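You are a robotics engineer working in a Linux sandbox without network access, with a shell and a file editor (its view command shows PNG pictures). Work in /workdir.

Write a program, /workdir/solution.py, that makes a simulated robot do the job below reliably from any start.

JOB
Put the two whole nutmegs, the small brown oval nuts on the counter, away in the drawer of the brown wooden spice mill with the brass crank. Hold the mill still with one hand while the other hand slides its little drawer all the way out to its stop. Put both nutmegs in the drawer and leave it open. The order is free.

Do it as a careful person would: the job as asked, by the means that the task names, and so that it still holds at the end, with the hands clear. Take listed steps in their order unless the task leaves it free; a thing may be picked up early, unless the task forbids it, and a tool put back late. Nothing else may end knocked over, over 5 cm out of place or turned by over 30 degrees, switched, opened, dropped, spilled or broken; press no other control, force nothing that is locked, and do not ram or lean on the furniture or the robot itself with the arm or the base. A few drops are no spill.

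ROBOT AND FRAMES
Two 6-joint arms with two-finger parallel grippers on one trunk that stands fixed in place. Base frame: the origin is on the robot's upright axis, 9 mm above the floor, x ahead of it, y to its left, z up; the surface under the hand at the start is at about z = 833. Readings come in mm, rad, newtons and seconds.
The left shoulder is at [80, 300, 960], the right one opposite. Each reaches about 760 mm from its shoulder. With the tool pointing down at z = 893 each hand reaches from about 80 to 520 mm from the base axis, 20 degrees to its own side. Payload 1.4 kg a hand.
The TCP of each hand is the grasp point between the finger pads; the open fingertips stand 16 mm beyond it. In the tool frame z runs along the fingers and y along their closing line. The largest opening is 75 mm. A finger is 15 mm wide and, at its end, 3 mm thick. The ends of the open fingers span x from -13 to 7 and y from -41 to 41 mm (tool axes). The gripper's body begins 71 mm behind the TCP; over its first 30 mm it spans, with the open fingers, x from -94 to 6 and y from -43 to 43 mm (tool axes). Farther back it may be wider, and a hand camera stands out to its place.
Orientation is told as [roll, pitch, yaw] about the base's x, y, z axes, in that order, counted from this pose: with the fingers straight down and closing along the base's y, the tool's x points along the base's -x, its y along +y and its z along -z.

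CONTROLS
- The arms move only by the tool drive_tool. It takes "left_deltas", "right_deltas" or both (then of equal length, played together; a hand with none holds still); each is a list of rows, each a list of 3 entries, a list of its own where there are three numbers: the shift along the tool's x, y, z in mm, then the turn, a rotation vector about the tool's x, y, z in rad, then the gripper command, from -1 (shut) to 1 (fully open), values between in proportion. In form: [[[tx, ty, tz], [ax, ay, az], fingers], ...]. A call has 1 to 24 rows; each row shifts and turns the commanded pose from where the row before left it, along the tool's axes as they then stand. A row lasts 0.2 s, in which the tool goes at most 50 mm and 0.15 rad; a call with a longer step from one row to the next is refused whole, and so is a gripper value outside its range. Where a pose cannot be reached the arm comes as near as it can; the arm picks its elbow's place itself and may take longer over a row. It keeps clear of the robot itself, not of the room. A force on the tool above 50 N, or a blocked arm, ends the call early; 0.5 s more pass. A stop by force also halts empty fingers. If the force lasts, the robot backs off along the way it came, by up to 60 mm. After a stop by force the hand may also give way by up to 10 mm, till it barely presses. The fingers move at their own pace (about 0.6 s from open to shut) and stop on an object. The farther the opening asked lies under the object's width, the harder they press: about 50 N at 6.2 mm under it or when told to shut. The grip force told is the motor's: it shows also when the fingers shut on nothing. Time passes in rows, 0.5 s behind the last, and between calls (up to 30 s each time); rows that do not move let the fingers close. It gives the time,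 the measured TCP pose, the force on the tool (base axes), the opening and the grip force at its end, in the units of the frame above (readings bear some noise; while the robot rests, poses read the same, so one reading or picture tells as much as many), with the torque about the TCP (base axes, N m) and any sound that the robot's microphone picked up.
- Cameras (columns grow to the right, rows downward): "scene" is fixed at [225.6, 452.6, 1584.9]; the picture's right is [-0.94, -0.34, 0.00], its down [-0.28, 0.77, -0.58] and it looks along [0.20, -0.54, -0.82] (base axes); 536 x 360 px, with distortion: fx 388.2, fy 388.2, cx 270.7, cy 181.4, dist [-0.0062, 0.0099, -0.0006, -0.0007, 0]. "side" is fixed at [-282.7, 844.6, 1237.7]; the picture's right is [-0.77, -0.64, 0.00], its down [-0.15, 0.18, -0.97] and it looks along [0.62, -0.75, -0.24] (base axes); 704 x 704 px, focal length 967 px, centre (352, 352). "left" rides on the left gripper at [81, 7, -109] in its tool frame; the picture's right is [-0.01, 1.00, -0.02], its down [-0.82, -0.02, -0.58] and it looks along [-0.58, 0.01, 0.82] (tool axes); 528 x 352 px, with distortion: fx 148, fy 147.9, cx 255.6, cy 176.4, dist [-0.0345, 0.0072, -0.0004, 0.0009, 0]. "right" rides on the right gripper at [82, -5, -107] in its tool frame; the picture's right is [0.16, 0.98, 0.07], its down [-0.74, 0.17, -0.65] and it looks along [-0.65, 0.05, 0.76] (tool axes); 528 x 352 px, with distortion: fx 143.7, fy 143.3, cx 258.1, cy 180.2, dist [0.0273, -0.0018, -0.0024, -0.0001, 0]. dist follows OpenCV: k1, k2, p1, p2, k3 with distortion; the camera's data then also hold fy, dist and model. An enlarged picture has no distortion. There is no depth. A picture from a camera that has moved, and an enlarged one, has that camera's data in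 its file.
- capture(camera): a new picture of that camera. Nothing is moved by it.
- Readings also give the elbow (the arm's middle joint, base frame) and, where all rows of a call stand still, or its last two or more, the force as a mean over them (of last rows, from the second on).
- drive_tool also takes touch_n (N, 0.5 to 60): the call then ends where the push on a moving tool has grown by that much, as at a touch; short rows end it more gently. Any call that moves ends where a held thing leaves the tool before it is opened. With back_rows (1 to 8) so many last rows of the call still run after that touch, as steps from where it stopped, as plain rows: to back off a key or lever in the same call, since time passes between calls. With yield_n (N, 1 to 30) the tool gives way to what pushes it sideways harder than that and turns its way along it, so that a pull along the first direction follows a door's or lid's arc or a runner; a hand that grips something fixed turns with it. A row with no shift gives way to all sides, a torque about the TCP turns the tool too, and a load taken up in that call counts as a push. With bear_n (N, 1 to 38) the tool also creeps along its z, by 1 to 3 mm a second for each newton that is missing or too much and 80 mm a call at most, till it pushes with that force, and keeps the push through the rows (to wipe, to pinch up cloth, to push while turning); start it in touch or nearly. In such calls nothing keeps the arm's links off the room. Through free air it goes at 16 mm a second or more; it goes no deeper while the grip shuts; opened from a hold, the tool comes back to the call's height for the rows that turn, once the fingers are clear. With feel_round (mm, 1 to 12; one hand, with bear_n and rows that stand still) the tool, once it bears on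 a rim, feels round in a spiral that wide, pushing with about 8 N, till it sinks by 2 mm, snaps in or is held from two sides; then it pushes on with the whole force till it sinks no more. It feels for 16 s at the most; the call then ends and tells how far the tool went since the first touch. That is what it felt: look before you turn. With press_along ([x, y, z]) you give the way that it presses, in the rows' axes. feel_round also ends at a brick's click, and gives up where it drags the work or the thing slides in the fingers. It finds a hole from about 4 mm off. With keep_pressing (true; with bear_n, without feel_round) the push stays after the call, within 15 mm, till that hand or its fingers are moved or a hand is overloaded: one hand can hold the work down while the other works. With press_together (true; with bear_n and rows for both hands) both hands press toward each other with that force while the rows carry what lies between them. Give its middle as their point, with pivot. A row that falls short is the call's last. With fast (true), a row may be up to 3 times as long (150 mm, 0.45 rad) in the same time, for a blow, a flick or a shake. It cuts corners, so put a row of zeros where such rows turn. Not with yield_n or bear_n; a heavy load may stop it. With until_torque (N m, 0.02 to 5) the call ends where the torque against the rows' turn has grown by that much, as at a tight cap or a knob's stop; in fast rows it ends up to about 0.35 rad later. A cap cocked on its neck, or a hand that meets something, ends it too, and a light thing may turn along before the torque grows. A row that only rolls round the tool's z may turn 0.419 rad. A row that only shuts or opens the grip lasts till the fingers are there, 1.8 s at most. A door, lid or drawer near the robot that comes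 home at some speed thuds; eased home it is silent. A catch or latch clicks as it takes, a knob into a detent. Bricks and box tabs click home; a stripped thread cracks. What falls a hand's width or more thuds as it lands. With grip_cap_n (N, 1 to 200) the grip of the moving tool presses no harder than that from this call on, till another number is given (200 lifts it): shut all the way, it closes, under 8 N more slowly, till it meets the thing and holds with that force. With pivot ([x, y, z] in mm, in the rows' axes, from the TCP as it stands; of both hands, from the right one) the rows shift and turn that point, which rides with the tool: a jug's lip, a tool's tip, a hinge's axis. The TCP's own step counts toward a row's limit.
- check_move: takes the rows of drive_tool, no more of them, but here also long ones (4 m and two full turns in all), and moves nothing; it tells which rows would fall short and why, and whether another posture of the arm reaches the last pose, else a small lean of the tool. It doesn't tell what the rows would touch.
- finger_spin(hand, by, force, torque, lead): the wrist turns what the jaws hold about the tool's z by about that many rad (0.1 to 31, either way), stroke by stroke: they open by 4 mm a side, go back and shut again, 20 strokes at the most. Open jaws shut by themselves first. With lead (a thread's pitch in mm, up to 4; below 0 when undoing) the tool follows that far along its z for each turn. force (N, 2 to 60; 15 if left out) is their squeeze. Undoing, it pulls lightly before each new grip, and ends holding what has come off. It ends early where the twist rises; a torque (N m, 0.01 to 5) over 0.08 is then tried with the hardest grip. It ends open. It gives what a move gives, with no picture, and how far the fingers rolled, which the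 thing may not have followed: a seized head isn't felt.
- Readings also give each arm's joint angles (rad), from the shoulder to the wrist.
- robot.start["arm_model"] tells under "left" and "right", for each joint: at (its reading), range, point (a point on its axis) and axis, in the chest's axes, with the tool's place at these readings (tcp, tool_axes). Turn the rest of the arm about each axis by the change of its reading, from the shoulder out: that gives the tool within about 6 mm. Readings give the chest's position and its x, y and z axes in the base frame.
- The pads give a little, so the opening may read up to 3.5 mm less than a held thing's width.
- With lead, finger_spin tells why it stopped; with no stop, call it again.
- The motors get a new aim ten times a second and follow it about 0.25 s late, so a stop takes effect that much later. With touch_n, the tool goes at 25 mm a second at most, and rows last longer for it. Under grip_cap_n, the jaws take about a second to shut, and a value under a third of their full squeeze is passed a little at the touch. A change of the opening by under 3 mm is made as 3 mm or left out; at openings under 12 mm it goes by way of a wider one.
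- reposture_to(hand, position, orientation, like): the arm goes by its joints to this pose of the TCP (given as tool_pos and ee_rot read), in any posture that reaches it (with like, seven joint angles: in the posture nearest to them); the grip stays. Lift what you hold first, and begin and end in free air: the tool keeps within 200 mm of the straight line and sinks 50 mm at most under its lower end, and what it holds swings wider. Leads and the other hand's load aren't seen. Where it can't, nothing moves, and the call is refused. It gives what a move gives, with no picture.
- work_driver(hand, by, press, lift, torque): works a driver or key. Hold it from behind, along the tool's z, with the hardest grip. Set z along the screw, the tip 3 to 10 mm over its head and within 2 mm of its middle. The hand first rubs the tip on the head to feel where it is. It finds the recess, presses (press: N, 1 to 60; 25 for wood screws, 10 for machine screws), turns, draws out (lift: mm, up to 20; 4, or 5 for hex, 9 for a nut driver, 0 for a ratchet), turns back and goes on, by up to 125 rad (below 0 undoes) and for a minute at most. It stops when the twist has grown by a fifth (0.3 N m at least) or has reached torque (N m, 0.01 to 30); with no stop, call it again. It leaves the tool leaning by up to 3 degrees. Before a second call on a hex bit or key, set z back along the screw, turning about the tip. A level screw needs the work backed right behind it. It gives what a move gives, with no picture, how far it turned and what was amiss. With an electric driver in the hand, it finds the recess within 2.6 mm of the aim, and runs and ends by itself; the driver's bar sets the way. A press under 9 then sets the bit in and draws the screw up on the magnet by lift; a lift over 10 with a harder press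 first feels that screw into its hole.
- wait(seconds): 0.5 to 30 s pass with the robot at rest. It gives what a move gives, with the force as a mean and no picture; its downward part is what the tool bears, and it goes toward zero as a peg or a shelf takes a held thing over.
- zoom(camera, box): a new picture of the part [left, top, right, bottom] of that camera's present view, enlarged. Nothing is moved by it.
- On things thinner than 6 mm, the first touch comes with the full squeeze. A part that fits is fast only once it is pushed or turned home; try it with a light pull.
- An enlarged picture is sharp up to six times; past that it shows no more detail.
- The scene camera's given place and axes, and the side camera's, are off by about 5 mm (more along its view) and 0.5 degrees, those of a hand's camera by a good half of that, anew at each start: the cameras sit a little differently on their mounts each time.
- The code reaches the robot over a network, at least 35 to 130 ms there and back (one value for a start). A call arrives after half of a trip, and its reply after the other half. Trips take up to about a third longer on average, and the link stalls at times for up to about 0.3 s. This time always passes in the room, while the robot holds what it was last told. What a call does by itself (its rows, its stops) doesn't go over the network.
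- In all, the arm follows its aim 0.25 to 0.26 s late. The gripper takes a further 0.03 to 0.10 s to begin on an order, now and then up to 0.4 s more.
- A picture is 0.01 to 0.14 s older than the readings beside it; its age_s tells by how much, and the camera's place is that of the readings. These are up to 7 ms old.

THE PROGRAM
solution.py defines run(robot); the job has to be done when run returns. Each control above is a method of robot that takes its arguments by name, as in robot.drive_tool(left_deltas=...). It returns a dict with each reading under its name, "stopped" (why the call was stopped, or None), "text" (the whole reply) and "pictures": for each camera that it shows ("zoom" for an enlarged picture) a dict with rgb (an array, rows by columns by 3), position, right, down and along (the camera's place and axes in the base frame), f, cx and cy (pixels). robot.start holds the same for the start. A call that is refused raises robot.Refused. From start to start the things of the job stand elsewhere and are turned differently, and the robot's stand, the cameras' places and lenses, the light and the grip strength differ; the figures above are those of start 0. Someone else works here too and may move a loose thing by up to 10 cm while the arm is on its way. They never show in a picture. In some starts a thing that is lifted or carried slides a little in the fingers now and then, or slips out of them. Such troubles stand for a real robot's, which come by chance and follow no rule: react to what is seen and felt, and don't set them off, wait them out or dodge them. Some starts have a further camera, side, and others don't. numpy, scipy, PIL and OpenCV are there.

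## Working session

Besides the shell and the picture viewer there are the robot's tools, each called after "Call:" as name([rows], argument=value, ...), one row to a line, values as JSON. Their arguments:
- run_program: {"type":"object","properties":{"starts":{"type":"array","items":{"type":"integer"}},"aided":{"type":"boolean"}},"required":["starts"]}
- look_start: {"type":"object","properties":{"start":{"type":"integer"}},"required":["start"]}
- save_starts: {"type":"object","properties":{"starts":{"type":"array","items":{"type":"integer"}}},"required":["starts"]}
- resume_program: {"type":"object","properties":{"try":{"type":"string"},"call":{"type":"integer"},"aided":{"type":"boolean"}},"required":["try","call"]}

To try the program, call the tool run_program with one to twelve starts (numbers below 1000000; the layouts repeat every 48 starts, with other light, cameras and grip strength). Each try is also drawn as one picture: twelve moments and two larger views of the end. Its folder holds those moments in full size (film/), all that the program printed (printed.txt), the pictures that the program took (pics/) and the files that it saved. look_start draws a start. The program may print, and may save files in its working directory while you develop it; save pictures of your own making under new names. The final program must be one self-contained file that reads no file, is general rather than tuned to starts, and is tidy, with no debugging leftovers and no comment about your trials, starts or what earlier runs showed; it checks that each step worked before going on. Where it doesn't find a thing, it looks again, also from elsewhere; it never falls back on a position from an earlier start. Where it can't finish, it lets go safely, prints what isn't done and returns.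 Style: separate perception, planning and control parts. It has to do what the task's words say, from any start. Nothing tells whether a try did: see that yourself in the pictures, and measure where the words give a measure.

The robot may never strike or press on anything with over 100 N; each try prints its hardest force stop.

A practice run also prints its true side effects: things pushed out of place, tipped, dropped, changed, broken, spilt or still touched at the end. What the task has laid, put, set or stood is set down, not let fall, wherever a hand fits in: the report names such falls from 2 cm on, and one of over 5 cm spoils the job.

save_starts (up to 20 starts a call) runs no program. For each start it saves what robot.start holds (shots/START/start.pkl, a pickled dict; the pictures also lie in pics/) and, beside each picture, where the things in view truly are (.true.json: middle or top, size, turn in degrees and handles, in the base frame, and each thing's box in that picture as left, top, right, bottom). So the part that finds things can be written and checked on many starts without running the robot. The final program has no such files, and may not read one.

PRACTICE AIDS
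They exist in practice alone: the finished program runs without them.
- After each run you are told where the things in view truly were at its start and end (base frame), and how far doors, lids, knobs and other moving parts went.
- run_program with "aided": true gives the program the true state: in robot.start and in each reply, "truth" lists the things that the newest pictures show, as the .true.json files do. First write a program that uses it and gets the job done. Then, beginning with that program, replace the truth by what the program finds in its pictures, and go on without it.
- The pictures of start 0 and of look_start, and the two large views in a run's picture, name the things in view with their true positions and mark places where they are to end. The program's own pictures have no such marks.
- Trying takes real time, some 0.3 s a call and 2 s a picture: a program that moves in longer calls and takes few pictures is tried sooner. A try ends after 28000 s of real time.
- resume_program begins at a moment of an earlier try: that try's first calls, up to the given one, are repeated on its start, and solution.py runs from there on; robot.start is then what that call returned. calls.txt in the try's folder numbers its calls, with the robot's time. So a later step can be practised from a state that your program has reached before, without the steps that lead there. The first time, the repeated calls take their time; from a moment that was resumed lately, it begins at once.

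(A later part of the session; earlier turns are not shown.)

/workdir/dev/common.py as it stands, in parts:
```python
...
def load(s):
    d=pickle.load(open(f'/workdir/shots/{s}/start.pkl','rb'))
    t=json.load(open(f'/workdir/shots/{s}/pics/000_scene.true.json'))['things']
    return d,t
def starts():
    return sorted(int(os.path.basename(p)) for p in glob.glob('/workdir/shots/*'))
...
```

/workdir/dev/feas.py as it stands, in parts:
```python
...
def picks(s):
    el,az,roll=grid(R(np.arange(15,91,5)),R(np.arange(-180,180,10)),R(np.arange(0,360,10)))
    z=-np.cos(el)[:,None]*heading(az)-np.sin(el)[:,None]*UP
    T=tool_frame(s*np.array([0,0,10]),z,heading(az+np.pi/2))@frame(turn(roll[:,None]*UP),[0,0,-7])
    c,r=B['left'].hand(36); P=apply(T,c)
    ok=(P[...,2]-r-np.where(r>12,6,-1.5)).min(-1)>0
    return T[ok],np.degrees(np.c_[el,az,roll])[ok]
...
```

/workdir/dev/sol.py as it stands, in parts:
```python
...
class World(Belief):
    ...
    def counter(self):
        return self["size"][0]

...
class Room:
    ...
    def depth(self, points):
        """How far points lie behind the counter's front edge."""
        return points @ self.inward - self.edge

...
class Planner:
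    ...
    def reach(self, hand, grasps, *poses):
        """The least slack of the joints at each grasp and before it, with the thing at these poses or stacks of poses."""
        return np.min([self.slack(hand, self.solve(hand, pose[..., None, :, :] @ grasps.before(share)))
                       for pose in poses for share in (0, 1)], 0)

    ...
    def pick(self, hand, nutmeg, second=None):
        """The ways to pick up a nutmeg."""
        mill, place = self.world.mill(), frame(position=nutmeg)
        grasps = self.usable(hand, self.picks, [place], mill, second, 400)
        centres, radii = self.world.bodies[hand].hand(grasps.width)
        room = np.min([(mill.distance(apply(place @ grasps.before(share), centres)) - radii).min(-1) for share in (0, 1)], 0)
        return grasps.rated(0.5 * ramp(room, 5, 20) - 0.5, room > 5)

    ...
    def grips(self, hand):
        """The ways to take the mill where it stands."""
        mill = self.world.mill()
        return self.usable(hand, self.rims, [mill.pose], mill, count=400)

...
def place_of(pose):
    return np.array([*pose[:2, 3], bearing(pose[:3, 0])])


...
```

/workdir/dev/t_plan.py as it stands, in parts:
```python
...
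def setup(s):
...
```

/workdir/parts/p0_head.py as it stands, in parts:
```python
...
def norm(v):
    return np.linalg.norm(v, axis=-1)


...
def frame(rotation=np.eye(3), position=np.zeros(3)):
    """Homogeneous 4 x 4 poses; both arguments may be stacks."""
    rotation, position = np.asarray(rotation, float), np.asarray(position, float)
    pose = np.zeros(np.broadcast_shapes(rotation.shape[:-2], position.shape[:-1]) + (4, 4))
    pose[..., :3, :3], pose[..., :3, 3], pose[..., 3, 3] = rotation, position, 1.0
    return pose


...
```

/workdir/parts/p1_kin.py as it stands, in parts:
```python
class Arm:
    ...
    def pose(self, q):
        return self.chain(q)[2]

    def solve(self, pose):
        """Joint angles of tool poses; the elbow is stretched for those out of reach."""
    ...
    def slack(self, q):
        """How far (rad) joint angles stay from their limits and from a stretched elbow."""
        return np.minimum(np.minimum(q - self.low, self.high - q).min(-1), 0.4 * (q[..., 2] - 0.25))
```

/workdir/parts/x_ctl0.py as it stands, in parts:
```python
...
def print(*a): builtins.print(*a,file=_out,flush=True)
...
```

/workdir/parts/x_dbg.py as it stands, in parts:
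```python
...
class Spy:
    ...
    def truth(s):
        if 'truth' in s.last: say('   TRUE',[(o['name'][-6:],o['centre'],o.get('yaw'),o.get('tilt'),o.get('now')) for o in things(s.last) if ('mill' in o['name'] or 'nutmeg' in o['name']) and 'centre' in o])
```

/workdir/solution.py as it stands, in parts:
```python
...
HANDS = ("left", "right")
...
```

```bash
cd /workdir/dev && (timeout 560 python t_plan.py $(seq 0 2 47) > /tmp/pl_a.txt 2>&1 & timeout 560 python t_plan.py $(seq 1 2 47) > /tmp/pl_b.txt 2>&1; wait); sort -n /tmp/pl_a.txt /tmp/pl_b.txt | cut -c1-170
```

```text
 0 picks -0.1/-0.1 -0.1/-0.1 | open r m-0.7 n1 d0 t0 2s | drop -1.0/-2.0 2s
[446, 391, 14436, 6656] 12.83522367477417
 1 picks -0.1/x -0.1/-3.5 | open l m-0.4 n1 d0 t0 1s | drop -0.8/-0.3 1s
 2 picks -0.1/-2.1 -0.1/-0.1 | open r m-0.9 n1 d0 t0 0s | drop -1.0/-2.4 0s
 3 picks -0.8/x -0.2/x | open l m-0.3 n2 d278 t-75 1s | park l m-0.1 n2 d278 t-75 | drop -1.1/x 2s
 4 picks -0.7/-2.7 -0.1/-0.1 | open l m-0.4 n1 d0 t0 2s | drop x/-1.8 2s
 5 picks -0.4/x -0.3/-2.1 | open r m-0.2 n1 d0 t0 AIR 0s | drop -2.2/-0.4 0s
 6 picks x/x x/x FAIL no way was found to hold the mill with o 0s
 7 picks -0.1/-0.1 -0.1/-0.4 | open r m0.0 n1 d0 t0 1s | drop -0.8/-0.3 1s
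 8 picks -1.0/-1.6 -0.1/-0.1 | open r m-0.1 n2 d60 t59 1s | park r m-0.2 n2 d84 t74 | drop -1.1/-2.1 2s
 9 picks x/-0.6 x/-0.2 | open r m-0.2 n2 d315 t119 AIR 1s | park r m-0.7 n2 d26 t-12 | drop x/-1.5 1s
10 picks -0.1/-0.8 -0.1/-0.1 | open r m-0.1 n2 d42 t45 1s | park r m-0.0 n2 d118 t59 | drop -1.0/-2.2 2s
11 picks x/-0.4 x/-0.3 | open r m-0.3 n2 d265 t29 AIR 1s | park r m-0.0 n2 d0 t0 | drop x/-2.9 1s
12 picks -0.2/x -0.2/x | open l m-0.2 n1 d0 t0 0s | drop -1.1/-2.7 0s
13 picks -0.5/-1.8 -0.8/-1.8 | open r m-0.4 n2 d133 t45 1s | park r m-0.1 n2 d45 t-45 | drop x/-2.1 1s
14 picks -0.2/x -0.4/x | open l m-0.2 n2 d311 t0 AIR 1s | park l m-0.0 n2 d0 t-5 | drop -0.3/x 2s
15 picks -0.1/-0.4 -0.1/-0.1 | open r m-0.1 n2 d133 t75 1s | park r m-0.4 n2 d143 t90 | drop -1.1/-2.2 2s
16 picks x/x -0.2/-0.6 | open r m-0.5 n1 d0 t0 0s | drop -1.7/-1.5 0s
17 picks -0.1/-1.4 -0.1/-0.1 | open r m-0.1 n1 d0 t0 0s | drop -2.6/-2.1 0s
18 picks -0.3/x -0.3/x | open l m-0.2 n2 d104 t0 1s | park l m-0.1 n2 d0 t-5 | drop -0.8/x 2s
19 picks x/x -1.9/-0.2 | open r m-0.4 n2 d104 t15 1s | park r m0.0 n2 d0 t0 | drop x/-0.8 1s
20 picks -1.2/x -0.2/x | open l m-0.9 n2 d311 t-119 AIR 1s | park l m-0.3 n10 d0 t0 | drop -2.7/x 1s
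21 picks x/x -0.1/-0.1 | open l m-0.2 n1 d0 t0 0s | drop x/-1.9 0s
22 picks -0.1/-0.8 -0.1/-0.9 | open r m-1.1 n1 d0 t0 0s | drop -0.7/-2.0 0s
23 picks -0.2/-2.5 -0.3/x | open r m-0.1 n1 d0 t0 0s | drop -1.9/x 0s
24 picks -0.7/x -0.3/-0.3 | open r m-0.4 n1 d0 t0 1s | drop x/-0.3 1s
25 picks -0.1/-2.3 -0.1/-0.1 | open l m-0.2 n1 d0 t0 0s | drop -3.7/-0.6 1s
26 picks -0.1/-1.0 -0.1/-0.1 | open r m-0.0 n1 d0 t0 0s | drop -2.5/-2.8 0s
27 picks -0.2/x -0.2/x | open l m-0.1 n1 d0 t0 0s | drop -0.3/x 0s
28 picks -0.3/x -1.5/x | open l m-0.2 n2 d183 t-45 AIR 1s | park l m-0.2 n2 d45 t-45 | drop -2.3/x 1s
29 picks x/x -0.1/-1.5 | open r m-0.0 n1 d0 t0 0s | drop -0.4/-0.9 0s
30 picks -0.1/-2.0 -0.1/-0.1 | open r m-0.0 n2 d0 t45 1s | park r m-0.2 n7 d220 t45 | drop -1.0/x 2s
31 picks -0.6/-3.4 -0.1/-2.0 | open l m-0.5 n1 d0 t0 0s | drop x/-2.2 0s
32 picks -0.1/-0.1 -0.1/-0.1 | open r m-0.1 n1 d0 t0 0s | drop -1.7/-2.0 0s
33 picks -1.9/x -0.3/-3.1 | open l m-1.3 n2 d175 t45 1s | park l m-0.2 n2 d90 t60 | drop -0.3/-1.6 1s
34 picks -0.1/-0.1 -0.1/-0.1 | open r m-0.7 n10 d255 t45 1s | park r m-0.1 n2 d297 t59 | drop -0.3/-1.0 2s
35 picks -0.1/-0.5 -0.1/-0.1 | open r m0.0 n1 d0 t0 1s | drop -1.1/-0.3 1s
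36 picks -2.2/-2.9 -2.1/-0.6 | open l m0.0 n1 d0 t0 1s | drop -0.9/-1.1 1s
37 picks x/-0.3 x/-2.7 FAIL no way was found to hold the mill with o 1s
38 picks -2.0/-0.3 x/-0.3 | open r m-0.5 n2 d120 t29 1s | park r m-0.2 n2 d127 t29 | drop x/-2.3 1s
39 picks x/x -1.8/x | open r m-1.5 n1 d0 t0 AIR 1s | drop -2.1/-1.1 1s
40 picks -0.3/x -0.2/x | open l m-0.5 n2 d356 t15 AIR 1s | park l m-0.2 n2 d0 t0 | drop -0.3/x 1s
41 picks -0.2/x -0.2/x | open l m-0.2 n2 d143 t-14 1s | park l m0.0 n2 d143 t-29 | drop -1.1/-3.0 2s
42 picks -0.1/-0.2 -0.1/-0.1 | open r m-0.2 n1 d0 t0 1s | drop -0.3/-0.3 1s
43 picks -0.2/x -0.2/x | open l m-0.3 n2 d278 t0 AIR 1s | park l m0.0 n2 d0 t0 | drop -0.3/x 2s
44 picks -0.2/-2.1 -0.2/-3.6 | open r m-0.4 n1 d0 t0 0s | drop -2.6/-0.4 0s
45 picks -1.9/x -1.9/-2.2 | open r m-0.4 n1 d0 t0 0s | drop -2.2/-0.8 0s
46 picks -0.2/-0.4 -0.1/-0.1 | open r m0.0 n1 d0 t0 0s | drop -2.4/-0.3 0s
47 picks x/-0.3 -2.6/-0.2 | open r m-0.4 n2 d317 t59 AIR 1s | park r m0.0 n7 d162 t-15 | drop x/-2.7 1s
```

View /workdir/start0/pics/000_side.png

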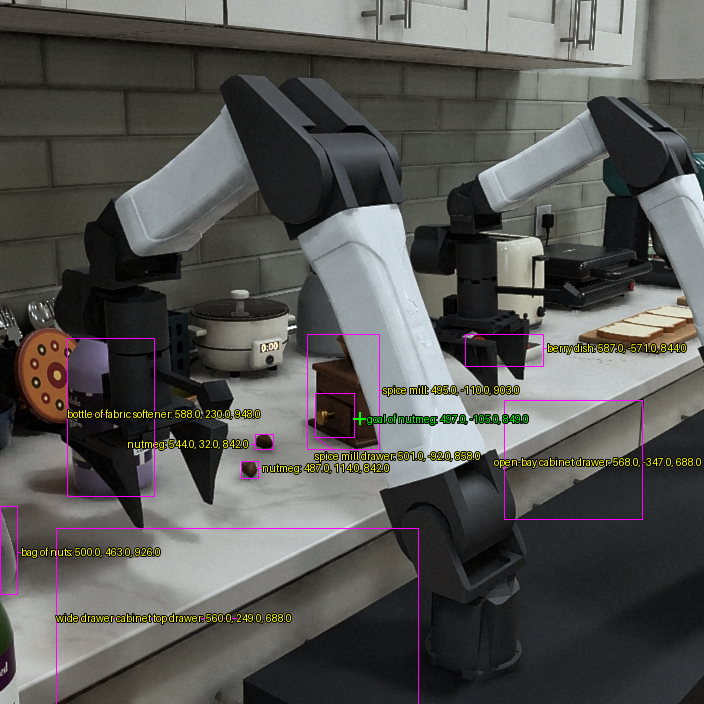

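```bash
cd /workdir/dev && cat > t_far.py <<'E'
from t_plan import *
for s in map(int,sys.argv[1:]):
    w,P,m,N=setup(s)
    print(s,'z',w.counter(),'mill',place_of(m.pose),'depth',P.room.depth(m.pose[:3,3]),'inw',P.room.inward)
    for n in N:
        for h in HANDS:
            sl=P.reach(h,P.picks,frame(position=n)); s0=P.slack(h,P.solve(h,frame(position=n)@P.picks.poses))
            print('   ',n,h,'dist %.0f'%norm((n-w.bodies[h].arm.base)[:2]),'slack %.2f %.2f'%(sl.max(),s0.max()),(sl>.02).sum(),len(P.pick(h,n)))
    for h in HANDS:
        sl=P.reach(h,P.rims,m.pose); print('   rim',h,'dist %.0f'%norm((m.pose[:3,3]-w.bodies[h].arm.base)[:2]),(sl>.02).sum(),len(P.grips(h)))
a=w.bodies['left'].arm; print(a.low,a.high,a.lengths,a.base,a.centre,a.offset)
E
(python t_far.py 6 16 19 37 > /tmp/a.txt & python t_far.py 21 29 39 > /tmp/b.txt; wait); cat /tmp/a.txt /tmp/b.txt
```

```text
6 z 970.0 mill [460.   305.     0.79] depth 230.0 inw [0.72 0.69 0.  ]
    [551. 463. 981.] left dist 517 slack 0.66 0.67 1500 0
    [551. 463. 981.] right dist 907 slack -0.10 -0.10 0 0
    [488. 566. 981.] left dist 504 slack 0.68 0.70 1657 0
    [488. 566. 981.] right dist 966 slack -0.10 -0.10 0 0
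   rim left dist 400 12 0
   rim right dist 725 0 0
16 z 952.0 mill [ 626.  -137.     2.3] depth 160.0 inw [1. 0. 0.]
    [696. 136. 962.] left dist 657 slack 0.41 0.41 367 0
    [696. 136. 962.] right dist 771 slack -0.10 -0.10 0 0
    [530.  64. 962.] left dist 526 slack 0.67 0.67 1603 263
    [530.  64. 962.] right dist 594 slack 0.55 0.55 840 369
   rim left dist 715 0 0
   rim right dist 589 7 7
19 z 964.0 mill [ 639.   -360.      2.25] depth 165.0 inw [1.   0.07 0.  ]
    [694.   9. 974.] left dist 697 slack 0.29 0.29 144 0
    [694.   9. 974.] right dist 705 slack 0.26 0.26 114 0
    [ 519. -148.  974.] left dist 641 slack 0.44 0.44 397 97
    [ 519. -148.  974.] right dist 483 slack 0.71 0.73 2013 341
   rim left dist 878 0 0
   rim right dist 582 12 12
37 z 969.0 mill [ 245.   -686.     -2.64] depth 170.0 inw [ 0.78 -0.63  0.  ]
    [ 475. -587.  980.] left dist 979 slack -0.10 -0.10 0 0
    [ 475. -587.  980.] right dist 505 slack 0.67 0.69 1706 156
    [ 562. -472.  980.] left dist 921 slack -0.10 -0.10 0 0
    [ 562. -472.  980.] right dist 531 slack 0.64 0.65 1401 2
   rim left dist 1003 0 0
   rim right dist 428 145 145
[-3.02 -1.54  0.   -1.3  -1.54 -2.06] [2.58 2.06 2.81 1.78 1.54 2.06] [264.   252.27  74.02] [ 59.9 300.1 959.8] [ -44.05   -0.   -166.27] 19.999921600460993
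21 z 871.0 mill [505.   -41.    -0.61] depth 335.00000000000006 inw [ 1.   -0.05  0.  ]
    [663. -14. 881.] left dist 680 slack 0.38 0.38 429 0
    [663. -14. 881.] right dist 667 slack 0.42 0.42 536 0
    [459. 135. 881.] left dist 432 slack 0.72 0.73 4985 336
    [459. 135. 881.] right dist 590 slack 0.59 0.59 1354 210
   rim left dist 561 32 32
   rim right dist 515 172 172
29 z 888.0 mill [ 522.  -154.     2.2] depth 185.0000000000001 inw [ 1.   -0.07  0.  ]
    [704. 129. 897.] left dist 666 slack 0.42 0.42 513 0
    [704. 129. 897.] right dist 774 slack -0.10 -0.10 0 0
    [436. 230. 897.] left dist 383 slack 0.70 0.73 5983 258
    [436. 230. 897.] right dist 650 slack 0.46 0.46 651 265
   rim left dist 648 27 27
   rim right dist 485 50 50
39 z 983.0 mill [ 653.   -109.      2.86] depth 70.0 inw [ 1.   -0.03  0.  ]
    [816. 228. 993.] left dist 759 slack -0.10 -0.10 0 0
    [816. 228. 993.] right dist 922 slack -0.10 -0.10 0 0
    [688. 188. 993.] left dist 638 slack 0.43 0.44 355 330
    [688. 188. 993.] right dist 795 slack -0.10 -0.10 0 0
   rim left dist 720 0 0
   rim right dist 623 2 2
[-3.02 -1.54  0.   -1.3  -1.54 -2.06] [2.58 2.06 2.81 1.78 1.54 2.06] [263.99 252.28  73.99] [ 60.2 299.8 960. ] [ -43.95    0.06 -166.34] 19.999903900692637
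```

```bash
cd /workdir/dev && cat replay.py; python - <<'E'
from lib import *
L=pickle.load(open('/workdir/runs/009_start16/log.pkl','rb'))
for n,kw,R in L:
    if n in('zoom','capture'):
        p=list(R['pictures'].values())[0]; print(n,kw,p['rgb'].shape,{k:np.round(v,2).tolist() for k,v in p.items() if k in('along','f','fy','cx','cy','age_s')}, list(R.keys()))
print(L[1][2].keys()); print(L[1][2].get('truth'))
import collections
c=collections.Counter()
for s in starts():
    for o in load(s)[1]:
        if 'mill' in o['name'] and 'now' in o: c[o['name'],str(o['now'])]+=1
print(c)
print([ (n) for s in range(0,48,6) for n in truth(load(s)[1])['nutsize']])
E
```

```text
from lib import *
def survey(path,verbose=True):
    L=pickle.load(open(path+'/log.pkl','rb')); d=L[0][2]; w=mkworld(d); views=[]; s=int(path.split('start')[1]); m=tmill(s%48)
    for h in HANDS: w.see_fingers(View(h,d['pictures'][h]))
    first=[w.masked(View(c,d['pictures'][c])) for c in ('scene','side') if c in d['pictures']]
    for n,k,R in L[1:]:
        if n=='drive_tool':
            for h in HANDS: w.moved(h,w.bodies[h].arm.solve(rd(R,h)),R[h+'_width'])
        else:
            v=w.masked(View(k['camera'],list(R['pictures'].values())[0])); v.kind=n; t=time.time()
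            if not w.counter(): w.adopt(w.supposing(guess_mills(first[0] if s==0 else v,COUNTER_HEIGHTS)[0],v.pose[:3,3])); views.append(v); continue
            g,e,f=w.fit_mill(v); n_=w.see_mill(v); M=w.mill(); views.append(v)
            if verbose: print(s,k['camera'][:2],n[0],n_,len(f),(M.pose-m.pose)[:3,3].round(),'%.1f%%'%(100*M.scale/m.scale-100),'%.1f'%np.degrees(wrap(bearing(M.pose[:3,0])-bearing(m.pose[:3,0]))),w.quarter_votes(v).astype(int),w.doubt('size')[:1].round(),end=' | ' if n=='capture' else '\n')
    for v in first+views:
        if v.camera not in HANDS: v.pose=w.camera(v)
    return w,first+views
if __name__=='__main__':
    for p in sorted(glob.glob('../runs/009*')):
        w,V=survey(p,'start0' in p or 'start51' in p or 'start31' in p); m=tmill(int(p.split('start')[1])%48); print('\nEND',p,(w.mill().pose-m.pose)[:3,3],w.mill().scale/m.scale)
        pickle.dump((w,V),open('/tmp/sv_%s.pkl'%p.split('start')[1],'wb'))
capture {'camera': 'scene'} (360, 536, 3) {'along': [0.34, -0.62, -0.7], 'f': 479.2, 'cx': 284.1, 'cy': 172.2, 'fy': 478.5, 'age_s': 0.04} ['stopped', 'text', 'taken', 'truth', 'pictures']
zoom {'camera': 'scene', 'box': [212, 95, 337, 202]} (357, 536, 3) {'along': [0.34, -0.62, -0.7], 'f': 1598.1, 'cx': 299.9, 'cy': 257.5, 'age_s': 0.02} ['stopped', 'text', '3.33 times; it has an f, cx and cy of its own', 'truth', 'pictures']
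capture {'camera': 'side'} (704, 704, 3) {'along': [0.01, -0.98, -0.19], 'f': 967.1, 'cx': 352.0, 'cy': 352.0, 'age_s': 0.05} ['stopped', 'text', 'taken', 'truth', 'pictures']
zoom {'camera': 'side', 'box': [86, 220, 376, 505]} (704, 704, 3) {'along': [0.01, -0.98, -0.19], 'f': 2347.7, 'cx': 645.7, 'cy': 326.5, 'age_s': 0.04} ['stopped', 'text', '2.43 times; it has an f, cx and cy of its own', 'truth', 'pictures']
capture {'camera': 'left'} (352, 528, 3) {'along': [0.66, -0.49, -0.57], 'f': 167.3, 'cx': 262.0, 'cy': 179.3, 'fy': 167.2, 'age_s': 0.04} ['stopped', 'text', 'taken', 'truth', 'pictures']
zoom {'camera': 'left', 'box': [251, 206, 310, 260]} (354, 528, 3) {'along': [0.66, -0.49, -0.57], 'f': 1091.3, 'cx': 142.0, 'cy': -174.4, 'age_s': 0.05} ['stopped', 'text', '6.52 times; it has an f, cx and cy of its own', 'truth', 'pictures']
zoom {'camera': 'left', 'box': [197, 115, 358, 286]} (354, 528, 3) {'along': [0.66, -0.49, -0.57], 'f': 344.6, 'cx': 231.1, 'cy': 133.4, 'age_s': 0.06} ['stopped', 'text', '2.06 times; it has an f, cx and cy of its own', 'truth', 'pictures']
capture {'camera': 'right'} (352, 528, 3) {'along': [0.78, 0.13, -0.61], 'f': 135.7, 'cx': 272.1, 'cy': 174.1, 'fy': 135.8, 'age_s': 0.04} ['stopped', 'text', 'taken', 'truth', 'pictures']
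zoom {'camera': 'right', 'box': [240, 203, 294, 264]} (354, 528, 3) {'along': [0.78, 0.13, -0.61], 'f': 787.3, 'cx': 293.0, 'cy': -167.8, 'age_s': 0.05} ['stopped', 'text', '5.80 times; it has an f, cx and cy of its own', 'truth', 'pictures']
zoom {'camera': 'right', 'box': [192, 182, 354, 326]} (354, 528, 3) {'along': [0.78, 0.13, -0.61], 'f': 333.0, 'cx': 261.2, 'cy': -19.5, 'age_s': 0.03} ['stopped', 'text', '2.45 times; it has an f, cx and cy of its own', 'truth', 'pictures']
capture {'camera': 'left'} (352, 528, 3) {'along': [0.82, -0.04, -0.57], 'f': 167.3, 'cx': 262.0, 'cy': 179.3, 'fy': 167.2, 'age_s': 0.04} ['stopped', 'text', 'taken', 'truth', 'pictures']
capture {'camera': 'right'} (352, 528, 3) {'along': [0.58, 0.54, -0.61], 'f': 135.7, 'cx': 272.1, 'cy': 174.1, 'fy': 135.8, 'age_s': 0.04} ['stopped', 'text', 'taken', 'truth', 'pictures']
capture {'camera': 'scene'} (360, 536, 3) {'along': [0.34, -0.62, -0.7], 'f': 479.2, 'cx': 284.1, 'cy': 172.2, 'fy': 478.5, 'age_s': 0.04} ['stopped', 'text', 'taken', 'truth', 'pictures']
capture {'camera': 'side'} (704, 704, 3) {'along': [0.01, -0.98, -0.19], 'f': 967.1, 'cx': 352.0, 'cy': 352.0, 'age_s': 0.05} ['stopped', 'text', 'taken', 'truth', 'pictures']
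dict_keys(['stopped', 'text', 't', 'left_tool_pos', 'left_ee_rot', 'left_contact_force', 'left_moment', 'left_width', 'left_grip_force', 'left_joint angles', 'left_elbow', 'right_tool_pos', 'right_ee_rot', 'right_contact_force', 'right_moment', 'right_width', 'right_grip_force', 'right_joint angles', 'right_elbow', "left joints allow a turn about the tool's z of", 'chest position', 'chest axes', 'truth', 'pictures'])
[{'name': 'spice mill', 'centre': [626.0, -137.0, 1031.0], 'size': [134.0, 134.0, 159.0], 'yaw': -138.0, 'tilt': 0, 'foot_top_z': [952.0, 1111.0]}, {'name': 'spice mill drawer', 'centre': [612.0, -121.0, 981.0], 'handles': [[571.0, -77.0, 986.0]], 'moves': 'slides', 'axis': [-0.67, 0.74, 0.0], 'now': 0.0, 'shut_open': [0.0, 72.0]}, {'name': 'nutmeg', 'centre': [696.0, 136.0, 962.0], 'size': [26.0, 20.0, 21.0], 'yaw': -23.0, 'tilt': 0, 'foot_top_z': [952.0, 973.0]}, {'name': 'spice mill drawer', 'top': [622.0, -133.0, 970.0], 'size': [77.0, 83.0], 'yaw': -138.0}, {'name': 'nutmeg', 'centre': [530.0, 64.0, 962.0], 'size': [26.0, 20.0, 21.0], 'yaw': -76.0, 'tilt': 0, 'foot_top_z': [952.0, 973.0]}, {'name': 'spice mill crank', 'centre': [588.0, -172.0, 1136.0], 'handles': [[573.0, -186.0, 1147.0]], 'moves': 'turns', 'axis': [0.0, 0.0, 1.0], 'pivot': [626.0, -137.0, 1112.0], 'now': 0.0, 'shut_open': [0.0, 360.0]}, {'name': 'can of garden peas', 'centre': [576.0, 201.0, 1009.0], 'size': [77.0, 77.0, 114.0], 'yaw': -58.0, 'tilt': 0, 'foot_top_z': [952.0, 1066.0]}]
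Counter({('spice mill drawer', '0.0'): 54, ('spice mill crank', '0.0'): 48, ('spice mill crank', '-0.0'): 1})
[[23.0, 18.0, 18.0], [23.0, 18.0, 18.0], [27.0, 21.0, 21.0], [27.0, 21.0, 21.0], [26.0, 20.0, 21.0], [26.0, 20.0, 21.0], [27.0, 21.0, 22.0], [27.0, 21.0, 22.0], [27.0, 20.0, 21.0], [27.0, 20.0, 21.0], [23.0, 18.0, 19.0], [23.0, 18.0, 19.0], [24.0, 18.0, 19.0], [24.0, 18.0, 19.0], [24.0, 18.0, 19.0], [24.0, 18.0, 19.0]]
```

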